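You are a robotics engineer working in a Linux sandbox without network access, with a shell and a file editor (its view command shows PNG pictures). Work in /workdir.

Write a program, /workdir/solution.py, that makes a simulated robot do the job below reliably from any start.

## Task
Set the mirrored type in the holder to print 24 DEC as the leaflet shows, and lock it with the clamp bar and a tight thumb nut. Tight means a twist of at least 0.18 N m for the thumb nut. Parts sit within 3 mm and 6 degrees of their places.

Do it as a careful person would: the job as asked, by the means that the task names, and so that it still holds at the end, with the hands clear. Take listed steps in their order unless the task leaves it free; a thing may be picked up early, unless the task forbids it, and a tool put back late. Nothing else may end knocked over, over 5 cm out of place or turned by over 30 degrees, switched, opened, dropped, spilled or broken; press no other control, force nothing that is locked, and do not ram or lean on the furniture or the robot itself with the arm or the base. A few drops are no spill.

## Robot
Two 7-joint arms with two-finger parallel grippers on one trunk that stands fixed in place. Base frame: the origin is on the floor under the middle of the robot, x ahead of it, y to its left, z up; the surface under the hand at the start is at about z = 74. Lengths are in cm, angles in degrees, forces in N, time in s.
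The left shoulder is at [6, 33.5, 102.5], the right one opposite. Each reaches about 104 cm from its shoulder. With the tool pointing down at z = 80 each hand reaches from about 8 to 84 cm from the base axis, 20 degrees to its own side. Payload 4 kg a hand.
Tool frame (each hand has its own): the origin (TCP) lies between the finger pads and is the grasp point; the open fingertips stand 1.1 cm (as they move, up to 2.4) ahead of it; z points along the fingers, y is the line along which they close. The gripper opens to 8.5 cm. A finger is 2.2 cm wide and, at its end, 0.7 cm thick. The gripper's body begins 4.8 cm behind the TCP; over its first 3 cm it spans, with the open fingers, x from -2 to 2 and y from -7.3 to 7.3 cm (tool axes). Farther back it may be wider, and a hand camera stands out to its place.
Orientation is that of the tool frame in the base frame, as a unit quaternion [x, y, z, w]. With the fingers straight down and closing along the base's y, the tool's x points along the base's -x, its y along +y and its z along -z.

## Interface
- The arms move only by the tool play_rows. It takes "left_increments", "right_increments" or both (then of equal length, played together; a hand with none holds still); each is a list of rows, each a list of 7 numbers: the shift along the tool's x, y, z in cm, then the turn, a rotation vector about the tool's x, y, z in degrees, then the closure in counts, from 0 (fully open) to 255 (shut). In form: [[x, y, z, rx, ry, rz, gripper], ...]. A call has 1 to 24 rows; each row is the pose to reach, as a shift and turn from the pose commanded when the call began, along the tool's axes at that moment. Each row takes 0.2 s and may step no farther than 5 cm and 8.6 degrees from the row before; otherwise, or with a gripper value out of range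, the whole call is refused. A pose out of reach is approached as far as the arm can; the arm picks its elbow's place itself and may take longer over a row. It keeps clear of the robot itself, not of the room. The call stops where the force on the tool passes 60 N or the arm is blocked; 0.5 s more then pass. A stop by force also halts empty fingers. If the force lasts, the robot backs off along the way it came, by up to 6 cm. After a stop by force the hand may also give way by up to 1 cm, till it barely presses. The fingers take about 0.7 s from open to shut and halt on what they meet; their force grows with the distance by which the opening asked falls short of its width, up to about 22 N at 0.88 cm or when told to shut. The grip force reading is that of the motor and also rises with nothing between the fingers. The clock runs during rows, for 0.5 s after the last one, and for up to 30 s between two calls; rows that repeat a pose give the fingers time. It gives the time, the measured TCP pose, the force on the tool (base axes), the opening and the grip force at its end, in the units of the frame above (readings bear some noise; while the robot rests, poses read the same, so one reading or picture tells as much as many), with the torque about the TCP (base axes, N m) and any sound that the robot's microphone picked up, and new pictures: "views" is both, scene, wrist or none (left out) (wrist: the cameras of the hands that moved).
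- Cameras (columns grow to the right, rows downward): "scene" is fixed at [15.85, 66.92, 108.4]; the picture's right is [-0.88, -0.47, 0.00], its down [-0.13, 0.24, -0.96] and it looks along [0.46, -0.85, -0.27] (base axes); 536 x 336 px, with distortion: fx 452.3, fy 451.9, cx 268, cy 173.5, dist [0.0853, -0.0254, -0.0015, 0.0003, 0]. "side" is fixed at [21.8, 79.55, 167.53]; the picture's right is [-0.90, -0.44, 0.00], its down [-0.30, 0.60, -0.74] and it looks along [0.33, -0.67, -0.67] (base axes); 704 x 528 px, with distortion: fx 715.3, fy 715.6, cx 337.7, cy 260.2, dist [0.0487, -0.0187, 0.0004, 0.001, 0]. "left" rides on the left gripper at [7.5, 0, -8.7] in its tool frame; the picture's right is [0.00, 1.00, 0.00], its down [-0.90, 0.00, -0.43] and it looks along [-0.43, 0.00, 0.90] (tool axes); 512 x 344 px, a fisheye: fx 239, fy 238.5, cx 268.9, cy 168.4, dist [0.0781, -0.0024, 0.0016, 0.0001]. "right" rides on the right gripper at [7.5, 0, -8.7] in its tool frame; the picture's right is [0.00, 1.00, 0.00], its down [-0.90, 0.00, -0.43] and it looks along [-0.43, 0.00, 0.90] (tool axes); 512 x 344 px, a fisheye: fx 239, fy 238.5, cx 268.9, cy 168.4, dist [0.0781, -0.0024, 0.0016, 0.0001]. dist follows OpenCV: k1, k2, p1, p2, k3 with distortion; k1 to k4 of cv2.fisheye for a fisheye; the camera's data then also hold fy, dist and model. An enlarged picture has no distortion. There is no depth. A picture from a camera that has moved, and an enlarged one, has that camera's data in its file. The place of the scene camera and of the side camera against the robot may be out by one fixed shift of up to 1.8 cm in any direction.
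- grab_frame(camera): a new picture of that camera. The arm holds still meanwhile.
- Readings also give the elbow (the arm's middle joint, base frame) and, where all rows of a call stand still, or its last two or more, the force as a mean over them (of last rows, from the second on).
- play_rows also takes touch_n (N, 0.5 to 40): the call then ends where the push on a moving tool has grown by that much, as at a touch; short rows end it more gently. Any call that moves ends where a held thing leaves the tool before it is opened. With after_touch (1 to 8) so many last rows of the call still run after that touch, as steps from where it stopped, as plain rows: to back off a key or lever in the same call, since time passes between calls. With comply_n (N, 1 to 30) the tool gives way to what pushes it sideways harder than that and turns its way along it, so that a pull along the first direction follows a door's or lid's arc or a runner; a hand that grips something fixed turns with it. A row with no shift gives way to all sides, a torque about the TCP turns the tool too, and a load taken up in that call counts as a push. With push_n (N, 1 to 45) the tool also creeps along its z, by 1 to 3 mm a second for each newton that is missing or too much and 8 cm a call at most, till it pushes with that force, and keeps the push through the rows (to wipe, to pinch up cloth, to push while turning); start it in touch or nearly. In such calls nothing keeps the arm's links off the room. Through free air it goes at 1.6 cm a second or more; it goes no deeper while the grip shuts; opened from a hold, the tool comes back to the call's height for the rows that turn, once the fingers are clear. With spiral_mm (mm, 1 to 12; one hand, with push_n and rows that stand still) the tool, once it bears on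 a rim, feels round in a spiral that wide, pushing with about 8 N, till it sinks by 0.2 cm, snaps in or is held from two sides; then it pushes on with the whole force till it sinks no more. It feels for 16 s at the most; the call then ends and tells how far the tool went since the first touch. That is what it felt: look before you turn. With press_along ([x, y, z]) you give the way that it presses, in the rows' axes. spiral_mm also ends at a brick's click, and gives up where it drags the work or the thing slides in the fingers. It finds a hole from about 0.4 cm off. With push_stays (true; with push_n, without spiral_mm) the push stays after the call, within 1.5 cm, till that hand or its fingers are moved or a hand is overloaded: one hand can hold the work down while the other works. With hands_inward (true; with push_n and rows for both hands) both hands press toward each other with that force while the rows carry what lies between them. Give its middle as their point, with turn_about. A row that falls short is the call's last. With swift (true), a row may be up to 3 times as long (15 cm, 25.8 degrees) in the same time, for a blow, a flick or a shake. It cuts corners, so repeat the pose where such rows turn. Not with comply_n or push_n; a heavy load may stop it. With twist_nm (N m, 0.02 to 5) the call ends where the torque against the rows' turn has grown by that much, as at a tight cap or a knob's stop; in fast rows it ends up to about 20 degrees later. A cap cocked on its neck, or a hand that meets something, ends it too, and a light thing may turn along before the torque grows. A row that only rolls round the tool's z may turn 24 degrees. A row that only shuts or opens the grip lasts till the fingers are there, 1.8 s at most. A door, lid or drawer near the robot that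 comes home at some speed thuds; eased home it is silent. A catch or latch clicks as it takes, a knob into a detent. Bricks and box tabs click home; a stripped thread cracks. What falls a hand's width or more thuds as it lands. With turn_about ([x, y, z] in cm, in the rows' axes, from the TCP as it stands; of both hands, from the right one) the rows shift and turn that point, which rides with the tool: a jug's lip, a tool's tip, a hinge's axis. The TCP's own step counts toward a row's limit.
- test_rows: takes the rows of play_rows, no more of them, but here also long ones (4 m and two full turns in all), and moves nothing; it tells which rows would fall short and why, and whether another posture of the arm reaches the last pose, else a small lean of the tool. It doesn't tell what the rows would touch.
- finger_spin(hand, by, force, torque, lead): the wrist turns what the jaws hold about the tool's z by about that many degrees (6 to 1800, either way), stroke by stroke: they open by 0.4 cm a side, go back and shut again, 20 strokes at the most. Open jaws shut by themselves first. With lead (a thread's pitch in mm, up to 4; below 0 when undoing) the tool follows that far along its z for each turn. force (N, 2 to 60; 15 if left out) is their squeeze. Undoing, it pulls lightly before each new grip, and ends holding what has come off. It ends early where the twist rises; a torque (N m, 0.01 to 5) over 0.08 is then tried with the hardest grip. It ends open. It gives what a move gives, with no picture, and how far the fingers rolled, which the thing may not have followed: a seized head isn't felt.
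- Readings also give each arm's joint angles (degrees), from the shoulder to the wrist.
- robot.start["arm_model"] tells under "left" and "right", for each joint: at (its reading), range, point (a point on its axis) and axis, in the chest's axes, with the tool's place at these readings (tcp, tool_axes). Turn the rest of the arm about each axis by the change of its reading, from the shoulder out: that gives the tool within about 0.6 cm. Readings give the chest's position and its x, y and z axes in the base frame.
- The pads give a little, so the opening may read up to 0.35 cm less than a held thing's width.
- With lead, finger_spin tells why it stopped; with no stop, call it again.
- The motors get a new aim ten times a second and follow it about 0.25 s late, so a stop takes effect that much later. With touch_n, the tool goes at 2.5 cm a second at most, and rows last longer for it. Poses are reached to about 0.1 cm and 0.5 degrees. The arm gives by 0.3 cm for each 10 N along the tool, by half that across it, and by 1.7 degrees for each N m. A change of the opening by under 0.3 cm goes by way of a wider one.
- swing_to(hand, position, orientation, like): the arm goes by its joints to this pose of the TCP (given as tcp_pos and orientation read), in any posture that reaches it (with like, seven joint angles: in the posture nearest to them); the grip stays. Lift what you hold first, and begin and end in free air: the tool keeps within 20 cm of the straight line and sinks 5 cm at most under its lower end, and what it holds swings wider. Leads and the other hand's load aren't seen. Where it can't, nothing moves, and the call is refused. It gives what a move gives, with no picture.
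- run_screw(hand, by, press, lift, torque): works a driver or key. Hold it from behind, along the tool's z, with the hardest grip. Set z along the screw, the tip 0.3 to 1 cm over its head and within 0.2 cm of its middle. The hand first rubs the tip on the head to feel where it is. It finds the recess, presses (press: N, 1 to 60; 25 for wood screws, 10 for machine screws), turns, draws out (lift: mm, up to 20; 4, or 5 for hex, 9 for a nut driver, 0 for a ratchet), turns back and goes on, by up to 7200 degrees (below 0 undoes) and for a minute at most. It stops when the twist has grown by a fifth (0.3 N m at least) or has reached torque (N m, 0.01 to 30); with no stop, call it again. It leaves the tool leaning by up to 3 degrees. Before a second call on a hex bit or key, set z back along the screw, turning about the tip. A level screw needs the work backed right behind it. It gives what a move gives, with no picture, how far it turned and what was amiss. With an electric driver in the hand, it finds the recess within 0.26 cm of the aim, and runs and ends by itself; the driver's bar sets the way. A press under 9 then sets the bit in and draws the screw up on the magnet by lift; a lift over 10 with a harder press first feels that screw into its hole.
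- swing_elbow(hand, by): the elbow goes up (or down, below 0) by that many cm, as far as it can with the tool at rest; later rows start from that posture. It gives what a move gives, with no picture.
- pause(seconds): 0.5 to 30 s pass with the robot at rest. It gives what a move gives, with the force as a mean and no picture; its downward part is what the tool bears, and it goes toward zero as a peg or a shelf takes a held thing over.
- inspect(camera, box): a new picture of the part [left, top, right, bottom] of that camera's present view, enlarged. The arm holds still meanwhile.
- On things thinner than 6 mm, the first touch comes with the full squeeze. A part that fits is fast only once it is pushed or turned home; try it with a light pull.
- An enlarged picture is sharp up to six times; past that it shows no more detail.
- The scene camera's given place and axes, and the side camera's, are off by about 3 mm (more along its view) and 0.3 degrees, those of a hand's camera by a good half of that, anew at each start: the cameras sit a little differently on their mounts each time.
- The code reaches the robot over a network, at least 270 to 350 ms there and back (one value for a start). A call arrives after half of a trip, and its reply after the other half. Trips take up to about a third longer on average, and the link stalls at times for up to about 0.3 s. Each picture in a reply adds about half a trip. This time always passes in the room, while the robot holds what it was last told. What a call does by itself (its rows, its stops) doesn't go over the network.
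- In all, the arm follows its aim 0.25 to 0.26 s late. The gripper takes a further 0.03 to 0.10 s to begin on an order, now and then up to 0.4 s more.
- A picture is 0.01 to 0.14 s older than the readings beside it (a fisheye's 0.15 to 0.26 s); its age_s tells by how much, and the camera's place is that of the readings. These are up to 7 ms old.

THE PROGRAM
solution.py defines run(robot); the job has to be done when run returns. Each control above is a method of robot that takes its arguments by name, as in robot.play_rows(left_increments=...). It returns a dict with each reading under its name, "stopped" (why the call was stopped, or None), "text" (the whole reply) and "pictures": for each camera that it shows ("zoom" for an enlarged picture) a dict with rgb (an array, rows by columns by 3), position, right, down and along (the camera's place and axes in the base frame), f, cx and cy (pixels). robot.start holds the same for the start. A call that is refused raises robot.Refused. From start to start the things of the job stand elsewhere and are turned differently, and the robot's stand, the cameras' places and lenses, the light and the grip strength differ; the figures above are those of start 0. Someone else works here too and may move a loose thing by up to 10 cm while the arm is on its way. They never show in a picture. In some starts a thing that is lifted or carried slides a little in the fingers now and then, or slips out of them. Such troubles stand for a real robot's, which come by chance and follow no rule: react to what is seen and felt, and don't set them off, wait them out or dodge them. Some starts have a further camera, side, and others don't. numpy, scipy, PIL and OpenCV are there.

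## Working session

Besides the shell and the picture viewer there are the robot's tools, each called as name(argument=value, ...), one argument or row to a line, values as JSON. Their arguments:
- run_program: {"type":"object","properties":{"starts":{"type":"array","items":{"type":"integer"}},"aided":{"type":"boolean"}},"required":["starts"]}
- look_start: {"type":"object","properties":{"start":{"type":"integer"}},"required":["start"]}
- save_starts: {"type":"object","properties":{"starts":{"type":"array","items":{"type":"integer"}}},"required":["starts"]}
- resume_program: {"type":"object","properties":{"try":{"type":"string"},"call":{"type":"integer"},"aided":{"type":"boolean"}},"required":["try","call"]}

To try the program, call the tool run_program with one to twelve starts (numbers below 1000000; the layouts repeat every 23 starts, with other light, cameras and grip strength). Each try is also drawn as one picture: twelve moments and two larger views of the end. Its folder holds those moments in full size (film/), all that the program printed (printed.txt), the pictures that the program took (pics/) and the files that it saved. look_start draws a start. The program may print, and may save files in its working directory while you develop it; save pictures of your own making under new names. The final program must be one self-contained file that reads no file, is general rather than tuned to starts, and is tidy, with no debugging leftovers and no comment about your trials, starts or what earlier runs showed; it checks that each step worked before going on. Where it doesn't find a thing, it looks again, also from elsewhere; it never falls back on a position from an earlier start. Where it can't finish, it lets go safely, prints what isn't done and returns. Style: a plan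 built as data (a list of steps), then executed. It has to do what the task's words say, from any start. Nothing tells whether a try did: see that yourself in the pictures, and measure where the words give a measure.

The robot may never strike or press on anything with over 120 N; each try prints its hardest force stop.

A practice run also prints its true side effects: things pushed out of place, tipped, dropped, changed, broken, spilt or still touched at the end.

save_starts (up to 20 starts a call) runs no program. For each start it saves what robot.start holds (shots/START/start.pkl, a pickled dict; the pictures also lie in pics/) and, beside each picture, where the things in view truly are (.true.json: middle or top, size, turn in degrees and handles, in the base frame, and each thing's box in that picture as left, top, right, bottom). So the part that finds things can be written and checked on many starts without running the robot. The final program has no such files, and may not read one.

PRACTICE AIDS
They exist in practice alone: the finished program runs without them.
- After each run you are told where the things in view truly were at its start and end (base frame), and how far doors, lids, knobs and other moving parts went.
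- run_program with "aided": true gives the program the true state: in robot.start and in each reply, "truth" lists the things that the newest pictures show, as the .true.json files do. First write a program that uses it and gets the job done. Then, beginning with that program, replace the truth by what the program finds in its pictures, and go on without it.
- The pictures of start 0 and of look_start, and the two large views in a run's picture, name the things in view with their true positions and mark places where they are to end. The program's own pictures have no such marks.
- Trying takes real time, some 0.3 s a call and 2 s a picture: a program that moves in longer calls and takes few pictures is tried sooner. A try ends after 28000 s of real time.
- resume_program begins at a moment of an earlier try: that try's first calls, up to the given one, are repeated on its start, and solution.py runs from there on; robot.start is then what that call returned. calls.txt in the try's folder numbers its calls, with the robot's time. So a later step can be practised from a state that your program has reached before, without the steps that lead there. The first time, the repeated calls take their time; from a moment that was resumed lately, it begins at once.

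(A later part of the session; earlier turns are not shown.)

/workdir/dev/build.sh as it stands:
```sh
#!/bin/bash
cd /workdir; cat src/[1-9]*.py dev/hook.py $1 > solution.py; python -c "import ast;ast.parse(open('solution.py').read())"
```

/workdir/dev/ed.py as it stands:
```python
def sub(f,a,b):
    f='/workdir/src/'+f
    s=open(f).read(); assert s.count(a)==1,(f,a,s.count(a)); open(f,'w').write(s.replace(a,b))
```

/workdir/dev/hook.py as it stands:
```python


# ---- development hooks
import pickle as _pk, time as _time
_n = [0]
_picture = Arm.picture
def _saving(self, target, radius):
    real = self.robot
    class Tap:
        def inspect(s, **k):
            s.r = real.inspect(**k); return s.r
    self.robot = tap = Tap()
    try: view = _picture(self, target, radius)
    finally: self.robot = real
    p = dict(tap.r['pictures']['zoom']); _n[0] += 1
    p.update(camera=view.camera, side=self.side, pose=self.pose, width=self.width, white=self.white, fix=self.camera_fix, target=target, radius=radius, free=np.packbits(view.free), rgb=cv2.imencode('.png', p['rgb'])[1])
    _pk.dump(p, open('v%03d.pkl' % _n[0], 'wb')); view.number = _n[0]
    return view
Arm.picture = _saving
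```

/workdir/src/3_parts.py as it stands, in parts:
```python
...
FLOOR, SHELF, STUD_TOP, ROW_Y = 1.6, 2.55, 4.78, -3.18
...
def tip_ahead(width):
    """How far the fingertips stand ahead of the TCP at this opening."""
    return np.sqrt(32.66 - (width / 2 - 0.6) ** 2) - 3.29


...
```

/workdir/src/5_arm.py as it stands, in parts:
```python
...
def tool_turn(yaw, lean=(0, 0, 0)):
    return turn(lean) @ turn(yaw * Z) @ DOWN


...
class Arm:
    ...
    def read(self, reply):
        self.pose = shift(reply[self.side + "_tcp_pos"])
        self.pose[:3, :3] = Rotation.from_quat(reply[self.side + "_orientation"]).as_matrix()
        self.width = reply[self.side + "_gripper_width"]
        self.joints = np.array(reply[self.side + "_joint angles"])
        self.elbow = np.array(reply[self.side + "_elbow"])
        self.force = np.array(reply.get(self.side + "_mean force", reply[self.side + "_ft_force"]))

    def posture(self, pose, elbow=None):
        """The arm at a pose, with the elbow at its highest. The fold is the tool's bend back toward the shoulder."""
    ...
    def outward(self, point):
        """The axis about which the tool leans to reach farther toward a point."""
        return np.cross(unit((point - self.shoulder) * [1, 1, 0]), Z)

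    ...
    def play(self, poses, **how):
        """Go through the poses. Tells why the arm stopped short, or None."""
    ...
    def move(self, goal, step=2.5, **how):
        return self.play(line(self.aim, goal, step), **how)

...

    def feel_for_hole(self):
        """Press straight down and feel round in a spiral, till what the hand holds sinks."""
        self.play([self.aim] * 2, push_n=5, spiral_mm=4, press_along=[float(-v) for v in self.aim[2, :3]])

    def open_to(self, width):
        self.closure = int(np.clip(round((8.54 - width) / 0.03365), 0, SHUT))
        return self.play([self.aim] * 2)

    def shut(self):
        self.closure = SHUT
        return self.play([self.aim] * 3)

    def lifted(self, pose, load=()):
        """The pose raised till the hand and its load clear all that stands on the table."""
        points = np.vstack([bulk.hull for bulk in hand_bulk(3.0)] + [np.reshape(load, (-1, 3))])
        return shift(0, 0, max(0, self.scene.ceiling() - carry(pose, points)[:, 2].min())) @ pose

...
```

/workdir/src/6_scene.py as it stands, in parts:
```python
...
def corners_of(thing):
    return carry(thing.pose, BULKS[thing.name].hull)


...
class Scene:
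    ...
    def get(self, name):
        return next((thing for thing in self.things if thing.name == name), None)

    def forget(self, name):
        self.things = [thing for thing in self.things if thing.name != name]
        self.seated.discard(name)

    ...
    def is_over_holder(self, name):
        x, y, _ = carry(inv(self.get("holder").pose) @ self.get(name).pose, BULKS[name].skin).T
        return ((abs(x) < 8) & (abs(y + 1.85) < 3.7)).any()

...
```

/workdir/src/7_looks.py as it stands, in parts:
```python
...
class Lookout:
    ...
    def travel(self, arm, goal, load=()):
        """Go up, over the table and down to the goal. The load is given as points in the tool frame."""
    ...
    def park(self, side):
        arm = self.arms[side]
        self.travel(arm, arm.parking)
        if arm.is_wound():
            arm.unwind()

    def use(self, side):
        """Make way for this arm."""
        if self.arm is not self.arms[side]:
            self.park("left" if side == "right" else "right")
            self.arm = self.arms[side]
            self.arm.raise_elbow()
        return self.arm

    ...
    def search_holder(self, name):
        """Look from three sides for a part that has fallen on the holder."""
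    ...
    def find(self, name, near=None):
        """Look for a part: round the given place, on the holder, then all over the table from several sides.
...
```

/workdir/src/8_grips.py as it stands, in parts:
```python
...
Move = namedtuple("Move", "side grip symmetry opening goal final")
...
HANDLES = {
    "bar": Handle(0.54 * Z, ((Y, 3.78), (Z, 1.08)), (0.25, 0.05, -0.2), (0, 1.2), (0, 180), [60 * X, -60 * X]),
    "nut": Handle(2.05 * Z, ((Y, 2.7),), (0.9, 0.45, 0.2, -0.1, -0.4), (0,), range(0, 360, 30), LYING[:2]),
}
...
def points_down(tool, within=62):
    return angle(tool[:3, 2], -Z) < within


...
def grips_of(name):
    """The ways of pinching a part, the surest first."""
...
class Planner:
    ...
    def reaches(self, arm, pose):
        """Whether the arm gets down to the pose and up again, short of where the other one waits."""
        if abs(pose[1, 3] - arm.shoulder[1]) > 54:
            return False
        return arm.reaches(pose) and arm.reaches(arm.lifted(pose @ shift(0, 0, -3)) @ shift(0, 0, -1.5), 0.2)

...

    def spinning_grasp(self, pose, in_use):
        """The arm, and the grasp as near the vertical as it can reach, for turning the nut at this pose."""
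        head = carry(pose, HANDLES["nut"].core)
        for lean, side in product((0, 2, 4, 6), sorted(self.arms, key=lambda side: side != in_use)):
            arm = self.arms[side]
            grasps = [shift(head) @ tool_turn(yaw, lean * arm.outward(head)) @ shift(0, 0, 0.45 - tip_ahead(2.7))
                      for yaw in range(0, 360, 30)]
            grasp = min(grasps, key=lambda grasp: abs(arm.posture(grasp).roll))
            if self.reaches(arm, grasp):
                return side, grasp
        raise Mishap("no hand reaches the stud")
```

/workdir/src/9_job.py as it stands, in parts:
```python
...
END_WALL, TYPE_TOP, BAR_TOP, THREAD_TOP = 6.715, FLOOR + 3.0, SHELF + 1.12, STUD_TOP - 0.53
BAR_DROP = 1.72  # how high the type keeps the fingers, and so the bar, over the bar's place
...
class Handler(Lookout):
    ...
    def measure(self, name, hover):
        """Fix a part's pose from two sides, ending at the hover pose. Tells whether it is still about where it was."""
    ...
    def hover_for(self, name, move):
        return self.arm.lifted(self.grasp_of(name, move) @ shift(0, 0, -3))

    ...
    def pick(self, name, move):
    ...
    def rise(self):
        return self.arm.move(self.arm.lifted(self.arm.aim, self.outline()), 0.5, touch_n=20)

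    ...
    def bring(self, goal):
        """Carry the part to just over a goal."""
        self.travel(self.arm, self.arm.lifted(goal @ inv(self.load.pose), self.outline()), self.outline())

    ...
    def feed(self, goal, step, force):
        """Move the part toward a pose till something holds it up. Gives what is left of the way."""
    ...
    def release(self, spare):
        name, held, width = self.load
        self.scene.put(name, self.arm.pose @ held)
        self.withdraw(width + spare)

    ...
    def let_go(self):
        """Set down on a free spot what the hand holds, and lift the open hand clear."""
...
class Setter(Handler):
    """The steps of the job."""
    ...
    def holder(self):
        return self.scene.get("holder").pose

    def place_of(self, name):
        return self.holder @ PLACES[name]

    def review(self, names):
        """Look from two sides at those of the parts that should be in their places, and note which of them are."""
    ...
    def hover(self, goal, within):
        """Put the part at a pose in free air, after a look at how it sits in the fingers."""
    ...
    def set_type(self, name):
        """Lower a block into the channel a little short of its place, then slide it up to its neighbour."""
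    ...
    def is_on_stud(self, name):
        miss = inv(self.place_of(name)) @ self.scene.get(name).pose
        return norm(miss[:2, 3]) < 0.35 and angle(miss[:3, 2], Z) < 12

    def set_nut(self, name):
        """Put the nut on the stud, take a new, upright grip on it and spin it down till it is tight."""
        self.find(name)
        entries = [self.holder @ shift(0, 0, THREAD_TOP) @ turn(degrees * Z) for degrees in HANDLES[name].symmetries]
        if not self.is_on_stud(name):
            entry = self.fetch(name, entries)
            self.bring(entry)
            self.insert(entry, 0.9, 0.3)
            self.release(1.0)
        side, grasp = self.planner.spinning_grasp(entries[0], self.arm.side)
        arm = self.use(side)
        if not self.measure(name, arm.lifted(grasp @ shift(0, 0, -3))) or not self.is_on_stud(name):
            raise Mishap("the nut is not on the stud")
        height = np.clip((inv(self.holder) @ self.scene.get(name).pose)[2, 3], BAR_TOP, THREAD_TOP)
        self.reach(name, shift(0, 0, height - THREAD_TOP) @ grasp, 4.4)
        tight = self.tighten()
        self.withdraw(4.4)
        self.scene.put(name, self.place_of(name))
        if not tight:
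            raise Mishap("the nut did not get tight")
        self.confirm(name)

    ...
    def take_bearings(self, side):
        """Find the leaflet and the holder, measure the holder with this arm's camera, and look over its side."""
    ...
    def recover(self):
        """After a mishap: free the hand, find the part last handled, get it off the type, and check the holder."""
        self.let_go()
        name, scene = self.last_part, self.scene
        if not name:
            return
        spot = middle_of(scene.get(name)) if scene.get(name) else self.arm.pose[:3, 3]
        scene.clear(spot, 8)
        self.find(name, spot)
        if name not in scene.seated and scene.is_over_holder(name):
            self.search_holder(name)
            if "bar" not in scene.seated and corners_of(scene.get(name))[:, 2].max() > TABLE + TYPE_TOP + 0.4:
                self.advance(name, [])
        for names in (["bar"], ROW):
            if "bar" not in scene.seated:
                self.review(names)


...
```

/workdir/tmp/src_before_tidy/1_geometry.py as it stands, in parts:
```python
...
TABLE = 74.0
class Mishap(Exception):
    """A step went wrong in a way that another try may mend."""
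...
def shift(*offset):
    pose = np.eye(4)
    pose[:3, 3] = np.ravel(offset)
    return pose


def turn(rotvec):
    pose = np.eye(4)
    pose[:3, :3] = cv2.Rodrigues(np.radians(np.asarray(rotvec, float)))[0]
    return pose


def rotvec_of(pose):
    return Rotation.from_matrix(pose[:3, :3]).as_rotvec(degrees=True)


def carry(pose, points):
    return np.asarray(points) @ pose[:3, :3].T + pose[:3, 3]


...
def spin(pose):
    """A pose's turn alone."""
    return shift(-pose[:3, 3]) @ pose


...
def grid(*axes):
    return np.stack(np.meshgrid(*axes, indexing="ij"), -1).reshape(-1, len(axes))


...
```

View /workdir/tmp/a.png

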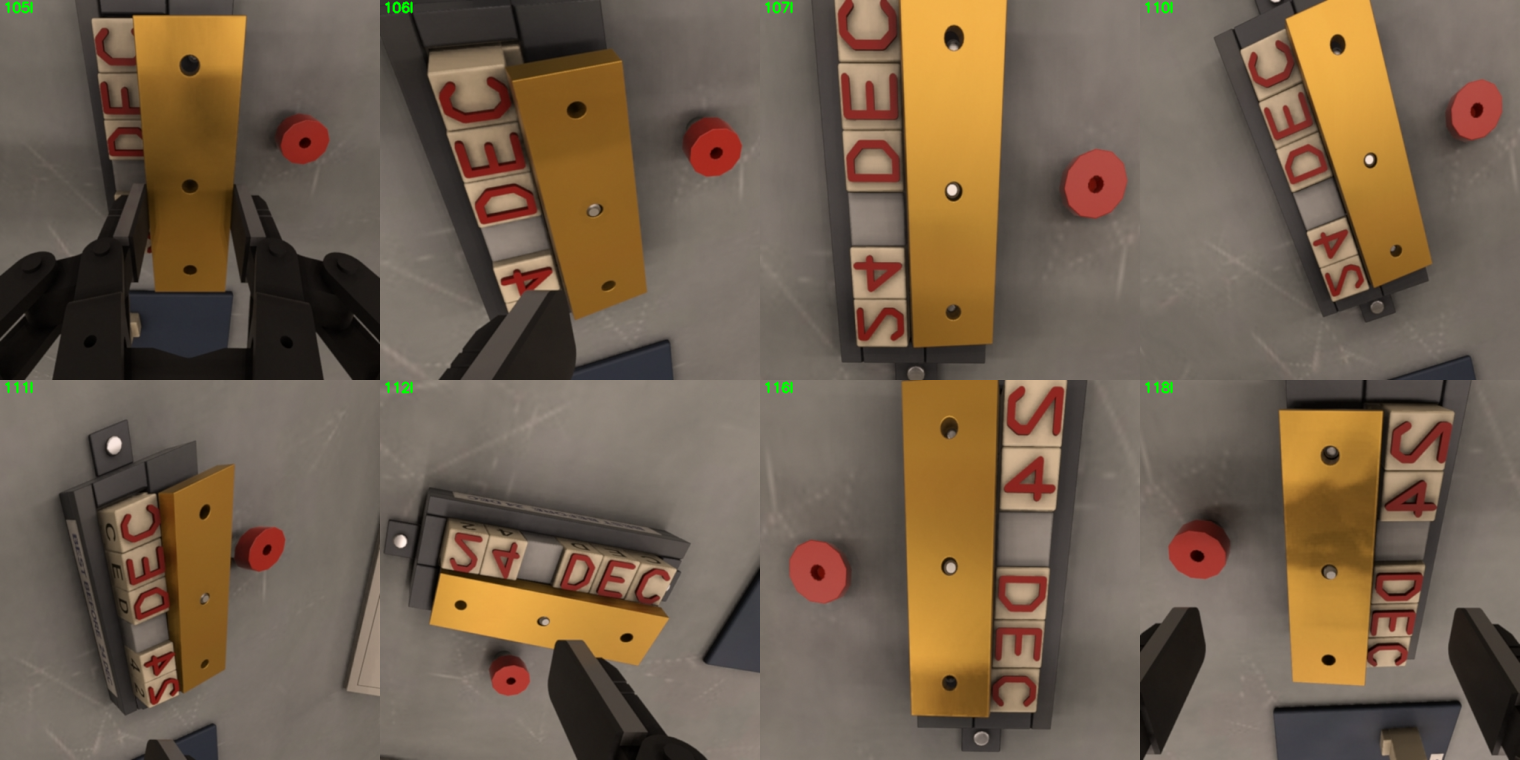

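```bash
cd /workdir/dev && python - <<'EOF'
from ed import sub
sub('8_grips.py','''    def spinning_grasp(self, pose, in_use):
        """The arm, and the grasp as near the vertical as it can reach, for turning the nut at this pose."""
        head = carry(pose, HANDLES["nut"].core)
        for lean, side in product((0, 2, 4, 6), sorted(self.arms, key=lambda side: side != in_use)):
            arm = self.arms[side]
            grasps = [shift(head) @ tool_turn(yaw, lean * arm.outward(head)) @ shift(0, 0, 0.45 - tip_ahead(2.7))
                      for yaw in range(0, 360, 30)]
            grasp = min(grasps, key=lambda grasp: abs(arm.posture(grasp).roll))
            if self.reaches(arm, grasp):
                return side, grasp
        raise Mishap("no hand reaches the stud")''','''    def upright_tool(self, point, ahead, in_use):
        """An arm and a pose, as near the vertical as it can reach, with the point so far ahead of the TCP."""
        for lean, side in product((0, 2, 4, 6), sorted(self.arms, key=lambda side: side != in_use)):
            arm = self.arms[side]
            poses = [shift(point) @ tool_turn(yaw, lean * arm.outward(point)) @ shift(0, 0, -ahead)
                     for yaw in range(0, 360, 30)]
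            pose = min(poses, key=lambda pose: abs(arm.posture(pose).roll))
            if self.reaches(arm, pose):
                return side, pose
        raise Mishap(f"no hand reaches {point.round()}")''')
sub('9_job.py','''        side, grasp = self.planner.spinning_grasp(entries[0], self.arm.side)
''','''        head = carry(entries[0], HANDLES[name].core)
        side, grasp = self.planner.upright_tool(head, tip_ahead(2.7) - 0.45, self.arm.side)
''')
sub('9_job.py','''    def set_nut(self, name):''','''    def is_cocked(self, name):
        """Whether the bar hangs on the stud, square with the row, above its place."""
        miss = inv(self.place_of(name)) @ self.scene.get(name).pose
        return name == "bar" and self.is_on_stud(name) and abs(miss[1, 0]) < 0.1 and miss[2, 3] > 0.3

    def ease_down(self, name):
        """Press lightly on the higher end of the cocked bar, so that it comes level and slides down."""
        spots = carry(self.scene.get(name).pose, grid((-3.3, 3.3), (-0.2, 0.2), [BAR_TOP - SHELF]))
        spot = spots[spots[:, 2].argmax()]
        side, touch = self.planner.upright_tool(spot, tip_ahead(0), self.arm.side)
        arm = self.use(side)
        self.travel(arm, arm.lifted(touch))
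        arm.shut()
        for force in (4, 6):
            arm.move(shift(0, 0, TABLE + BAR_TOP - 0.2 - spot[2]) @ touch, 0.15, touch_n=force)
            print("   ease", (inv(self.holder) @ arm.pose @ shift(0, 0, tip_ahead(0)))[:3, 3].round(2), arm.force)  # DEV
        self.rise()
        arm.open_to(8.5)

    def set_nut(self, name):''')
sub('9_job.py','''            if "bar" not in scene.seated and corners_of(''','''            if self.is_cocked(name):
                self.ease_down(name)
            elif "bar" not in scene.seated and corners_of(''')
EOF
cat > run10.py <<'EOF'
import builtins, traceback
def print(*a):
    s=' '.join(str(x) for x in a); open('log.txt','a').write(s+'\n')
    if not s.startswith('   '): builtins.print(s)
np.set_printoptions(suppress=True,linewidth=200)
TRIALS=[(0,0,0),(-3,0,0),(-5,3,0),(-6,0,0),(-6,-4,0),(0,0,1.5),(0,0,2.5),(0,0,-3.5),(-5,3,1.5),(3,0,0),(6,0,0),(6,4,0),(-4,-4,0),(-4,4,0)]
def run(robot):
    s=Setter(robot)
    for side in ('left','right'): s.park(side)
    s.take_bearings('left')
    sc=s.scene; name='bar'; place=s.place_of(name)
    def state(tag):
        s.scene.in_doubt=False
        s.review([name])
        if name not in sc.seated:
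            s.search_holder(name)
        m=inv(place)@sc.get(name).pose
        if m[0,0]<0: m=m@turn(180*Z)
        print(tag,'seated' if name in sc.seated else 'NOT',m[:3,3].round(2),rotvec_of(m).round(1)); return name in sc.seated
    for pitch,roll,yaw in TRIALS:
      try:
        sc.seated.discard(name)
        pose=sc.get(name).pose
        g=[g for g in grips_of(name) if g.cost==2 and g.width>3 and points_down(g.tool,1) and g.tool[0,3]>1]
        opts=[(abs(s.arm.posture(pose@turn(d*Z)@k.tool).roll)+abs(s.arm.posture(place@k.tool).roll),i,d,k) for i,k in enumerate(g) for d in ((0,180) if not sc.is_over_holder(name) else (0 if (inv(place)@pose)[0,0]>0 else 180,))]
        _,_,d,k=min(opts)
        mv=Move('left',k,turn(d*Z),5.8,None,True)
        s.measure(name,s.hover_for(name,mv)); s.pick(name,mv)
        entry=place@shift(0,0,BAR_DROP)
        s.bring(entry); s.hover(entry@shift(0,0,.85),.06)
        s.feed(entry,.12,5)
        s.feed(entry@shift(0,0,.25)@turn([roll,pitch,yaw])@shift(0,0,-.25),.12,8)
        s.release(0.6)
        if state(f'trial {pitch,roll,yaw}'): continue
        for k in range(2):
            if s.is_cocked(name):
                s.ease_down(name)
                if state('  eased'): break
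      except Exception as e:
        print(traceback.format_exc()); s.let_go(); sc.forget(name); s.find(name,s.arm.pose[:3,3])
EOF
./build.sh dev/run10.py
```

```text
(no output)
```

run_program(
  starts=[40],
)

```text
start 40: the program ran to its end; ended at 794 s after 463 calls; force stops 0; side effects: none; picture: runs/036_start40/film.png
truly, at the start (base frame, cm): letter c block middle [52.4, 14.1, 75.5], turned -148.0 degrees; letter d block middle [72.9, 10.4, 75.5], turned 148.0 degrees; letter e block middle [64.6, 20.2, 75.1], turned 150.0 degrees; figure two block middle [42.2, -21.3, 75.5], turned -72.0 degrees; blank spacer middle [49.6, -9.5, 75.6], turned -162.0 degrees; figure four block middle [67.0, -7.0, 75.5], turned -127.0 degrees; clamp bar middle [44.6, 7.0, 74.5], turned -105.0 degrees; thumb nut middle [68.1, 7.8, 75.3], turned -173.0 degrees; letter n block middle [55.3, 38.5, 76.1], turned -87.0 degrees; figure five block middle [55.3, -11.5, 76.1], turned -87.0 degrees; letter a block middle [55.3, 26.5, 76.1], turned -88.0 degrees; figure six block middle [61.9, -20.5, 76.1], turned -85.0 degrees
truly, at the end (base frame, cm): letter c block middle [52.4, 14.1, 75.5], turned -148.0 degrees; letter d block middle [72.9, 10.4, 75.5], turned 148.0 degrees; letter e block middle [64.6, 20.2, 75.1], turned 150.0 degrees; figure two block middle [42.2, -21.3, 75.5], turned -72.0 degrees; blank spacer middle [49.6, -9.5, 75.6], turned -162.0 degrees; figure four block middle [67.0, -7.0, 75.5], turned -127.0 degrees; clamp bar middle [61.7, 7.5, 77.1], turned -90.0 degrees; thumb nut middle [68.1, 7.8, 75.3], turned -173.0 degrees; letter a block middle [55.3, 26.5, 76.1], turned -88.0 degrees; letter n block middle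 [55.3, 38.5, 76.1], turned -87.0 degrees; leaflet middle [90.5, 9.3, 87.3], turned -92.0 degrees; figure five block middle [55.3, -11.5, 76.1], turned -87.0 degrees; figure six block middle [61.9, -20.5, 76.1], turned -85.0 degrees
trial (0, 0, 0) seated [0. 0. 0.] [0. 0. 0.]
trial (-3, 0, 0) seated [0. 0. 0.] [0. 0. 0.]
trial (-5, 3, 0) seated [0. 0. 0.] [0. 0. 0.]
trial (-6, 0, 0) seated [0. 0. 0.] [0. 0. 0.]
trial (-6, -4, 0) seated [0. 0. 0.] [0. 0. 0.]
trial (0, 0, 1.5) seated [0. 0. 0.] [0. 0. 0.]
trial (0, 0, 2.5) NOT [0.01 0.08 0.93] [-2.   0.1  2.3]
  eased seated [0. 0. 0.] [ 0.  0. -0.]
trial (0, 0, -3.5) NOT [-0.06 -0.    1.02] [ 1.   0.4 -3.4]
  eased NOT [-0.03  0.    0.92] [-0.2  0.9 -3.4]
  eased NOT [-0.06  0.01  0.91] [-0.1  0.9 -3.2]
trial (-5, 3, 1.5) seated [0. 0. 0.] [0. 0. 0.]
trial (3, 0, 0) seated [0. 0. 0.] [0. 0. 0.]
trial (6, 0, 0) seated [0. 0. 0.] [0. 0. 0.]
trial (6, 4, 0) seated [0. 0. 0.] [0. 0. 0.]
trial (-4, -4, 0) seated [0. 0. 0.] [0. 0. 0.]
trial (-4, 4, 0) seated [0. 0. 0.] [0. 0. 0.]
```

```bash
cd /workdir/dev && grep "ease" ../runs/036_start40/log.txt; python - <<'EOF'
from ed import sub
sub('9_job.py','''        """Press lightly on the higher end of the cocked bar, so that it comes level and slides down."""
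        spots = carry(self.scene.get(name).pose, grid((-3.3, 3.3), (-0.2, 0.2), [BAR_TOP - SHELF]))
        spot = spots[spots[:, 2].argmax()]
        side, touch''','''        """Press lightly on the higher end of the cocked bar and draw it over its pin, so that it slides down."""
        ends = carry(self.scene.get(name).pose, grid((-5.4, 5.4), [0], [BAR_TOP - SHELF]))
        spot = ends[ends[:, 2].argmax()]
        side, touch''')
sub('9_job.py','''        self.rise()
        arm.open_to(8.5)

    def set_nut''','''        aside = carry(inv(self.holder), spot)[1]
        arm.move(shift(-1.5 * aside * self.holder[:3, 1]) @ arm.aim, 0.08)
        print("   ease aside", round(aside, 2), (inv(self.holder) @ arm.pose @ shift(0, 0, tip_ahead(0)))[:3, 3].round(2), arm.force)  # DEV
        self.rise()
        arm.open_to(8.5)

    def set_nut''')
sub('9_job.py','''        """Whether the bar hangs on the stud, square with the row, above its place."""''','''        """Whether the part is the bar and hangs on the stud above its place, about square with the row."""''')
s=open('run10.py').read()
s=s.replace("TRIALS=[","TRIALS=[(0,0,-3.5),(0,0,3.5),(0,0,0),(-4,0,0),(-5,4,0),(-5,-4,0),(-7,0,0),(-7,4,0),(-7,-4,0),(-5,4,1),(-5,-4,-1),(-5,4,-1),(-5,-4,1),(6,4,0),(6,-4,0),(0,0,2),(0,0,-2)]\nOLD=[")
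s=s.replace("    sc=s.scene;","    for n in ('E','C'): s.set_type(n)\n    sc=s.scene;")
open('run10.py','w').write(s)
EOF
./build.sh dev/run10.py
```

```text
   ease [-3.29 -0.26  4.57] [-1.3  0.2  0.1]
   ease [-3.2  -0.17  3.69] [-0.9  0.   2.7]
  eased seated [0. 0. 0.] [ 0.  0. -0.]
   ease [-3.43  0.4   4.57] [-0.1  0.1  0.7]
   ease [-3.42  0.36  4.57] [-0.9  0.5  0.8]
  eased NOT [-0.03  0.    0.92] [-0.2  0.9 -3.4]
   ease [-3.31 -0.02  4.58] [-0.7  0.4  0.8]
   ease [-3.29  0.07  4.59] [-1.1 -0.5  1.3]
  eased NOT [-0.06  0.01  0.91] [-0.1  0.9 -3.2]
```

run_program(
  starts=[40],
)

```text
start 40: the program ran to its end; ended at 1183 s after 673 calls; force stops 0; side effects: none; picture: runs/037_start40/film.png
truly, at the start (base frame, cm): letter c block middle [52.4, 14.1, 75.5], turned -148.0 degrees; letter d block middle [72.9, 10.4, 75.5], turned 148.0 degrees; letter e block middle [64.6, 20.2, 75.1], turned 150.0 degrees; figure two block middle [42.2, -21.3, 75.5], turned -72.0 degrees; blank spacer middle [49.6, -9.5, 75.6], turned -162.0 degrees; figure four block middle [67.0, -7.0, 75.5], turned -127.0 degrees; clamp bar middle [44.6, 7.0, 74.5], turned -105.0 degrees; thumb nut middle [68.1, 7.8, 75.3], turned -173.0 degrees; letter n block middle [55.3, 38.5, 76.1], turned -87.0 degrees; figure five block middle [55.3, -11.5, 76.1], turned -87.0 degrees; letter a block middle [55.3, 26.5, 76.1], turned -88.0 degrees; figure six block middle [61.9, -20.5, 76.1], turned -85.0 degrees
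truly, at the end (base frame, cm): letter c block middle [58.8, 12.9, 77.1], turned -89.0 degrees; letter d block middle [72.9, 10.4, 75.5], turned 148.0 degrees; letter e block middle [58.8, 10.4, 77.1], turned -89.0 degrees; figure two block middle [42.2, -21.3, 75.5], turned -72.0 degrees; blank spacer middle [49.6, -9.5, 75.6], turned -162.0 degrees; figure four block middle [67.0, -7.0, 75.5], turned -127.0 degrees; clamp bar middle [61.7, 7.4, 78.1], turned -92.0 degrees; thumb nut middle [68.1, 7.8, 75.3], turned -173.0 degrees; figure five block middle [55.3, -11.5, 76.1], turned -87.0 degrees; figure six block middle [61.9, -20.5, 76.1], turned -85.0 degrees; letter a block middle [55.3, 26.5, 76.1], turned -88.0 degrees; leaflet middle [90.5, 9.3, 87.3], turned -92.0 degrees; letter n block middle [55.3, 38.5, 76.1], turned -87.0 degrees
trial (0, 0, -3.5) NOT [ 0.   -0.07  0.93] [-0.3  0.5 -5.1]
  eased NOT [ 0.03 -0.06  0.91] [-0.1  0.7 -4.6]
  eased NOT [0.02 0.   0.96] [ 2.6  0.6 -4.5]
trial (0, 0, 3.5) NOT [-0.03 -0.02  0.95] [-4.5  0.2  2.7]
  eased NOT [-0.01 -0.01  0.95] [-0.2  0.7  2.2]
  eased seated [0. 0. 0.] [0. 0. 0.]
trial (0, 0, 0) seated [0. 0. 0.] [0. 0. 0.]
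trial (-4, 0, 0) seated [0. 0. 0.] [0. 0. 0.]
trial (-5, 4, 0) seated [0. 0. 0.] [0. 0. 0.]
trial (-5, -4, 0) seated [0. 0. 0.] [0. 0. 0.]
trial (-7, 0, 0) seated [0. 0. 0.] [0. 0. 0.]
trial (-7, 4, 0) seated [0. 0. 0.] [0. 0. 0.]
trial (-7, -4, 0) seated [0. 0. 0.] [0. 0. 0.]
trial (-5, 4, 1) seated [0. 0. 0.] [0. 0. 0.]
trial (-5, -4, -1) seated [0. 0. 0.] [0. 0. 0.]
trial (-5, 4, -1) seated [0. 0. 0.] [0. 0. 0.]
trial (-5, -4, 1) seated [0. 0. 0.] [0. 0. 0.]
trial (6, 4, 0) seated [0. 0. 0.] [0. 0. 0.]
trial (6, -4, 0) seated [0. 0. 0.] [0. 0. 0.]
trial (0, 0, 2) seated [0. 0. 0.] [0. 0. 0.]
trial (0, 0, -2) NOT [-0.01  0.01  0.98] [-0.9  0.4 -2. ]
  eased NOT [0.05 0.04 0.95] [-0.4  1.1 -1.9]
  eased NOT [0.03 0.01 0.96] [-1.1  0.3 -2.2]
```

```bash
cd /workdir && grep -e ease -e trial runs/037_start40/log.txt | grep -v "^trial.*seated"; sed -n '/measure bar/,$p' runs/035_start40/log.txt | grep -e 'seat [24sDEC]' | head -12; grep -h "seat bar" -B4 runs/035_start*/log.txt | grep -e "feed \[ *-\?0\. *-\?0\. *3.87" -e "seat bar" | cut -c1-110
```

```text
trial (0, 0, -3.5) NOT [ 0.   -0.07  0.93] [-0.3  0.5 -5.1]
   ease [-5.35  0.27  4.57] [ 0.1 -0.1  0.9]
   ease [-5.38  0.37  4.58] [0.4 0.3 0.2]
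   ease aside 0.41 [-5.32 -0.29  4.58] [0.8 0.5 1.6]
  eased NOT [ 0.03 -0.06  0.91] [-0.1  0.7 -4.6]
   ease [-5.27  0.2   4.6 ] [-0.1  0.  -0.1]
   ease [-5.31  0.25  4.59] [-0.4  0.6  0. ]
   ease aside 0.38 [-5.23 -0.37  4.6 ] [-0.3 -0.3 -0.9]
  eased NOT [0.02 0.   0.96] [ 2.6  0.6 -4.5]
trial (0, 0, 3.5) NOT [-0.03 -0.02  0.95] [-4.5  0.2  2.7]
   ease [-5.23 -0.13  4.57] [-0.2 -0.5  0.1]
   ease [-5.29 -0.16  4.59] [-0.7  0.   0.5]
   ease aside -0.18 [-5.25  0.13  4.57] [-1.9  0.2  1.4]
  eased NOT [-0.01 -0.01  0.95] [-0.2  0.7  2.2]
   ease [-5.45 -0.01  3.7 ] [ 1.  -0.9  0.4]
   ease [-5.48 -0.14  3.7 ] [2.3 0.6 4.3]
   ease aside -0.21 [-5.47 -0.12  3.69] [-3.3  1.5  6. ]
  eased seated [0. 0. 0.] [0. 0. 0.]
trial (0, 0, -2) NOT [-0.01  0.01  0.98] [-0.9  0.4 -2. ]
   ease [-5.36  0.31  4.58] [-0.2 -0.9  0.4]
   ease [-5.33  0.24  4.56] [-0.2 -0.6  1.4]
   ease aside 0.21 [-5.38 -0.09  4.59] [ 0.1  0.  -0.4]
  eased NOT [0.05 0.04 0.95] [-0.4  1.1 -1.9]
   ease [-5.31  0.28  4.55] [ 0.6 -0.2  1.3]
   ease [-5.32  0.25  4.55] [ 0.5 -0.9  0.4]
   ease aside 0.23 [-5.41 -0.14  4.6 ] [-0.9  0.3  0. ]
  eased NOT [0.03 0.01 0.96] [-1.1  0.3 -2.2]
   feed [ 0.   -0.    3.87] left [ 0.   -0.04  0.26] F [ 0.3  0.5 -2. ] stopped in row 11 (right hand)
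   feed [ 0.   -0.    3.87] left [ 0.   -0.04  0.26] F [ 0.1  1.2 -1.9] stopped in row 3 (right hand):
   seat bar 120 [-0.07 -0.02  0.02] [-0.1  0.1 -0.2] miss 0.08 q 0.95 1.0
   feed [0.   0.   3.87] left [0.04 0.09 0.16] F [-0.3 -0.  -4.8] None
   seat bar 102 [-0.05 -0.01  0.07] [-0.   0.1 -0. ] miss 0.08 q 0.85 0.75
   feed [-0.    0.    3.87] left [-0.04 -0.    0.16] F [-0.   0.3 -1.4] None
   seat bar 86 [0.04 0.07 0.06] [-0.  0. -0.] miss 0.07 q 0.94 0.96
   feed [0.   0.   3.87] left [ 0.01 -0.04 -0.11] F [ 0.3 -0.1 -4.6] None
   seat bar 103 [0.01 0.03 0.03] [-0.2  0.2 -0.1] miss 0.05 q 0.78 1.0
   feed [0.   0.   3.87] left [-0.05  0.01  0.07] F [ 1.   0.6 -4.2] None
   seat bar 107 [-0.02  0.04  0.05] [-0.   0.1 -0.3] miss 0.07 q 0.89 0.99
   feed [ 0.   -0.    3.87] left [-0.   -0.02  0.55] F [ 0.9  1.6 -2.1] stopped in row 10 (left hand):
   feed [ 0.   -0.    3.87] left [-0.01 -0.03  0.46] F [ 1.1  3.3 -2.1] stopped in row 5 (left hand): 
   feed [ 0.   -0.    3.87] left [-0.   -0.03  0.4 ] F [-0.1  4.1 -2.4] stopped in row 4 (left hand): 
   seat bar 106 [0.06 0.05 1.72] [-0.2  0.3 -0. ] miss 1.76 q 0.39 1.0
   seat bar 149 [ 0.07 -0.    0.06] [ 0.1 -0.2 -0.2] miss 0.09 q 0.81 1.0
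   feed [0.   0.   3.87] left [-0.03 -0.    0.5 ] F [ 0.8  1.7 -2.6] stopped in row 9 (right hand):
   feed [0.   0.   3.87] left [-0.03 -0.02  0.47] F [-0.4  0.5 -0.8] stopped in row 5 (right hand):
   seat bar 104 [-0.    0.06 -0.01] [-0.   0.3 -0. ] miss 0.06 q 0.96 1.0
   feed [0.   0.   3.87] left [0.02 0.05 0.03] F [-0.3  0.8 -5.9] None
   seat bar 102 [0.02 0.09 0.05] [ 0.1  0.  -0.3] miss 0.12 q 0.86 1.0
   feed [0.   0.   3.87] left [-0.05  0.    0.53] F [-0.2  0.4 -0.6] stopped in row 11 (right hand)
   feed [0.   0.   3.87] left [-0.05  0.01  0.53] F [ 0.3 -0.4  0. ] stopped in row 5 (right hand):
   seat bar 106 [0.   0.03 0.08] [-0.  -0.2 -0.3] miss 0.1 q 0.83 1.0
   feed [ 0.   -0.    3.87] left [-0.01  0.02 -0.01] F [ 0.1  0.3 -4. ] None
   seat bar 106 [-0.01  0.11  0.08] [ 0.   0.  -0.2] miss 0.13 q 0.92 0.93
   feed [0.   0.   3.87] left [-0.09 -0.01  0.05] F [-1.1 -0.2 -1.8] None
   seat bar 87 [0.03 0.03 0.06] [-0.1  0.1 -0.1] miss 0.08 q 0.78 1.0
   feed [-0.   -0.    3.87] left [-0.04  0.02  0.39] F [ 0.  -0.2 -2.5] stopped in row 11 (right hand)
   feed [-0.   -0.    3.87] left [-0.01 -0.    0.02] F [-1.   0.7 -4.4] None
   seat bar 107 [0.01 0.08 0.05] [-0.1 -0.4  0.1] miss 0.09 q 0.96 0.98
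```

```bash
cd /workdir/dev && python - <<'EOF'
from ed import sub
sub('9_job.py','''        for force in (4, 6):
            arm.move(shift(0, 0, TABLE + BAR_TOP - 0.2 - spot[2]) @ touch, 0.15, touch_n=force)
            print("   ease", (inv(self.holder) @ arm.pose @ shift(0, 0, tip_ahead(0)))[:3, 3].round(2), arm.force)  # DEV
        aside = carry(inv(self.holder), spot)[1]
        arm.move(shift(-1.5 * aside * self.holder[:3, 1]) @ arm.aim, 0.08)
''','''        arm.move(shift(0, 0, TABLE + BAR_TOP - spot[2]) @ touch, 0.15, touch_n=4)
        print("   ease", (inv(self.holder) @ arm.pose @ shift(0, 0, tip_ahead(0)))[:3, 3].round(2), arm.force)  # DEV
        aside = carry(inv(self.holder), spot)[1]
        arm.wipe(-1.8 * aside * self.holder[:3, 1], 8)
''')
sub('5_arm.py','''    def feel_for_hole(self):''','''    def wipe(self, offset, force):
        """Press along the tool with this force, and keep pressing while the tool shifts by the offset."""
        self.play([self.aim] * 5 + [shift(t * offset) @ self.aim for t in np.linspace(0, 1, 15)], push_n=force)
        self.aim = shift(self.pose[:3, 3]) @ spin(self.aim)

    def feel_for_hole(self):''')
s=open('run10.py').read()
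s=s.replace("TRIALS=[","TRIALS=[(0,0,-3.5,0,0),(0,0,3.5,0,0),(0,0,-2.2,0,0),(0,0,2.5,0,0)]+[(p,0,0,x,y) for p in (0,-3) for x,y in ((0,-.3),(0,.3),(.3,0),(-.3,0),(0,-.5),(0,.5))]\nOLD2=[",1)
s=s.replace("for pitch,roll,yaw in","for pitch,roll,yaw,dx,dy in").replace("s.feed(entry@shift(0,0,.25)@turn([roll,pitch,yaw])@shift(0,0,-.25),.12,8)","s.feed(entry@shift(dx,dy,.25)@turn([roll,pitch,yaw])@shift(0,0,-.25),.12,12)").replace("{pitch,roll,yaw}","{pitch,roll,yaw,dx,dy}")
open('run10.py','w').write(s)
EOF
./build.sh dev/run10.py
```

```text
(no output)
```

run_program(
  starts=[40],
)

```text
start 40: the program crashed; ended at 121 s after 62 calls; force stops 0; side effects: none; picture: runs/038_start40/film.png
truly, at the start (base frame, cm): letter c block middle [52.4, 14.1, 75.5], turned -148.0 degrees; letter d block middle [72.9, 10.4, 75.5], turned 148.0 degrees; letter e block middle [64.6, 20.2, 75.1], turned 150.0 degrees; figure two block middle [42.2, -21.3, 75.5], turned -72.0 degrees; blank spacer middle [49.6, -9.5, 75.6], turned -162.0 degrees; figure four block middle [67.0, -7.0, 75.5], turned -127.0 degrees; clamp bar middle [44.6, 7.0, 74.5], turned -105.0 degrees; thumb nut middle [68.1, 7.8, 75.3], turned -173.0 degrees; letter n block middle [55.3, 38.5, 76.1], turned -87.0 degrees; figure five block middle [55.3, -11.5, 76.1], turned -87.0 degrees; letter a block middle [55.3, 26.5, 76.1], turned -88.0 degrees; figure six block middle [61.9, -20.5, 76.1], turned -85.0 degrees
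truly, at the end (base frame, cm): letter c block middle [52.4, 14.1, 75.5], turned -148.0 degrees; letter d block middle [72.9, 10.4, 75.5], turned 148.0 degrees; letter e block middle [70.3, 13.3, 75.1], turned -167.0 degrees; figure two block middle [42.2, -21.3, 75.5], turned -72.0 degrees; blank spacer middle [49.6, -9.5, 75.6], turned -162.0 degrees; figure four block middle [67.0, -7.0, 75.5], turned -127.0 degrees; clamp bar middle [44.6, 7.0, 74.5], turned -105.0 degrees; thumb nut middle [68.1, 7.8, 75.3], turned -173.0 degrees; letter a block middle [55.3, 26.5, 76.1], turned -88.0 degrees; letter n block middle [55.3, 38.5, 76.1], turned -87.0 degrees; leaflet middle [90.5, 9.3, 87.3], turned -92.0 degrees; figure five block middle [55.3, -11.5, 76.1], turned -87.0 degrees; figure six block middle [61.9, -20.5, 76.1], turned -85.0 degrees
Traceback (most recent call last):
  File "solution.py", line 1834, in run
    for n in ('E','C'): s.set_type(n)
                        ~~~~~~~~~~^^^
  File "solution.py", line 1645, in set_type
    self.fetch(name, [place])
    ~~~~~~~~~~^^^^^^^^^^^^^^^
  File "solution.py", line 1471, in fetch
    move = self.advance(name, places)
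  File "solution.py", line 1463, in advance
    self.pick(name, move)
    ~~~~~~~~~^^^^^^^^^^^^
  File "solution.py", line 1435, in pick
    raise Mishap(f"the fingers did not close on {name}")
<run_path>.Mishap: the fingers did not close on E
```

```bash
cd /workdir && grep -B1 -e ease -e trial runs/038_start40/log.txt | grep -v -e "^--" -e "on holder" -e "seat bar" | cut -c1-130; grep -B2 "seat bar" runs/038_start40/log.txt | grep feed | cut -c1-110
```

```text
(no output)
```

```bash
cd /workdir/dev && python - <<'EOF'
s=open('run10.py').read()
s=s.replace("    for n in ('E','C'): s.set_type(n)\n","""    for n in ('E','C'):
        for _ in range(3):
            try: s.set_type(n); break
            except Mishap as e: print(e); s.recover()
""")
open('run10.py','w').write(s)
EOF
./build.sh dev/run10.py
```

```text
(no output)
```

run_program(
  starts=[40],
)

```text
start 40: the program ran to its end; ended at 1091 s after 589 calls; force stops 0; side effects: none; picture: runs/039_start40/film.png
truly, at the start (base frame, cm): letter c block middle [52.4, 14.1, 75.5], turned -148.0 degrees; letter d block middle [72.9, 10.4, 75.5], turned 148.0 degrees; letter e block middle [64.6, 20.2, 75.1], turned 150.0 degrees; figure two block middle [42.2, -21.3, 75.5], turned -72.0 degrees; blank spacer middle [49.6, -9.5, 75.6], turned -162.0 degrees; figure four block middle [67.0, -7.0, 75.5], turned -127.0 degrees; clamp bar middle [44.6, 7.0, 74.5], turned -105.0 degrees; thumb nut middle [68.1, 7.8, 75.3], turned -173.0 degrees; letter n block middle [55.3, 38.5, 76.1], turned -87.0 degrees; figure five block middle [55.3, -11.5, 76.1], turned -87.0 degrees; letter a block middle [55.3, 26.5, 76.1], turned -88.0 degrees; figure six block middle [61.9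, -20.5, 76.1], turned -85.0 degrees
truly, at the end (base frame, cm): letter c block middle [58.8, 12.6, 77.1], turned -90.0 degrees; letter d block middle [72.9, 10.4, 75.5], turned 148.0 degrees; letter e block middle [58.8, 10.4, 77.1], turned -90.0 degrees; figure two block middle [42.2, -21.3, 75.5], turned -72.0 degrees; blank spacer middle [49.6, -9.5, 75.6], turned -162.0 degrees; figure four block middle [67.0, -7.0, 75.5], turned -127.0 degrees; clamp bar middle [44.0, 2.9, 74.5], turned -90.0 degrees; thumb nut middle [68.1, 7.8, 75.3], turned -173.0 degrees; letter a block middle [55.3, 26.5, 76.1], turned -88.0 degrees; figure five block middle [55.3, -11.5, 76.1], turned -87.0 degrees; figure six block middle [61.9, -20.5, 76.1], turned -85.0 degrees; letter n block middle [55.3, 38.5, 76.1], turned -87.0 degrees
 ~~~~~~~^^^^^^^^^^^^^^^^^^^^^^^^^^
  File "solution.py", line 1611, in hover
    raise Mishap(f"{name} has shifted in the fingers")
<run_path>.Mishap: bar has shifted in the fingers

Traceback (most recent call last):
  File "solution.py", line 1857, in run
    s.bring(entry); s.hover(entry@shift(0,0,.85),.06)
                    ~~~~~~~^^^^^^^^^^^^^^^^^^^^^^^^^^
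  File "solution.py", line 1611, in hover
    raise Mishap(f"{name} has shifted in the fingers")
<run_path>.Mishap: bar has shifted in the fingers

Traceback (most recent call last):
  File "solution.py", line 1857, in run
    s.bring(entry); s.hover(entry@shift(0,0,.85),.06)
                    ~~~~~~~^^^^^^^^^^^^^^^^^^^^^^^^^^
  File "solution.py", line 1611, in hover
    raise Mishap(f"{name} has shifted in the fingers")
<run_path>.Mishap: bar has shifted in the fingers

Traceback (most recent call last):
  File "solution.py", line 1857, in run
    s.bring(entry); s.hover(entry@shift(0,0,.85),.06)
                    ~~~~~~~^^^^^^^^^^^^^^^^^^^^^^^^^^
  File "solution.py", line 1611, in hover
    raise Mishap(f"{name} has shifted in the fingers")
<run_path>.Mishap: bar has shifted in the fingers

Traceback (most recent call last):
  File "solution.py", line 1857, in run
    s.bring(entry); s.hover(entry@shift(0,0,.85),.06)
                    ~~~~~~~^^^^^^^^^^^^^^^^^^^^^^^^^^
  File "solution.py", line 1611, in hover
    raise Mishap(f"{name} has shifted in the fingers")
<run_path>.Mishap: bar has shifted in the fingers

Traceback (most recent call last):
  File "solution.py", line 1857, in run
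    s.bring(entry); s.hover(entry@shift(0,0,.85),.06)
                    ~~~~~~~^^^^^^^^^^^^^^^^^^^^^^^^^^
  File "solution.py", line 1611, in hover
    raise Mishap(f"{name} has shifted in the fingers")
<run_path>.Mishap: bar has shifted in the fingers

Traceback (most recent call last):
  File "solution.py", line 1857, in run
    s.bring(entry); s.hover(entry@shift(0,0,.85),.06)
                    ~~~~~~~^^^^^^^^^^^^^^^^^^^^^^^^^^
  File "solution.py", line 1611, in hover
    raise Mishap(f"{name} has shifted in the fingers")
<run_path>.Mishap: bar has shifted in the fingers

Traceback (most recent call last):
  File "solution.py", line 1857, in run
    s.bring(entry); s.hover(entry@shift(0,0,.85),.06)
                    ~~~~~~~^^^^^^^^^^^^^^^^^^^^^^^^^^
  File "solution.py", line 1611, in hover
    raise Mishap(f"{name} has shifted in the fingers")
<run_path>.Mishap: bar has shifted in the fingers
```

```bash
cd /workdir && grep -e " ease" -e trial runs/039_start40/log.txt | cut -c1-130; grep -B2 "seat bar" runs/039_start40/log.txt | grep feed | cut -c1-110
```

```text
trial (0, 0, -3.5, 0, 0) NOT [-0.02  0.04  0.93] [-0.2  0.7 -3.1]
   ease [-5.34  0.41  4.58] [-1.  -0.4  0.4]
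   ease aside 0.33 [-5.36  0.23  4.59] [4.2 0.2 8. ]
  eased seated [0. 0. 0.] [-0. -0.  0.]
   feed [0.   0.   4.27] left [-0.03  0.11 -0.08] F [ 1.9 -0.7 -3.9] None
   feed [0.   0.   4.27] left [-0.02  0.1  -0.16] F [ 0.9 -0.1 -3.7] None
```

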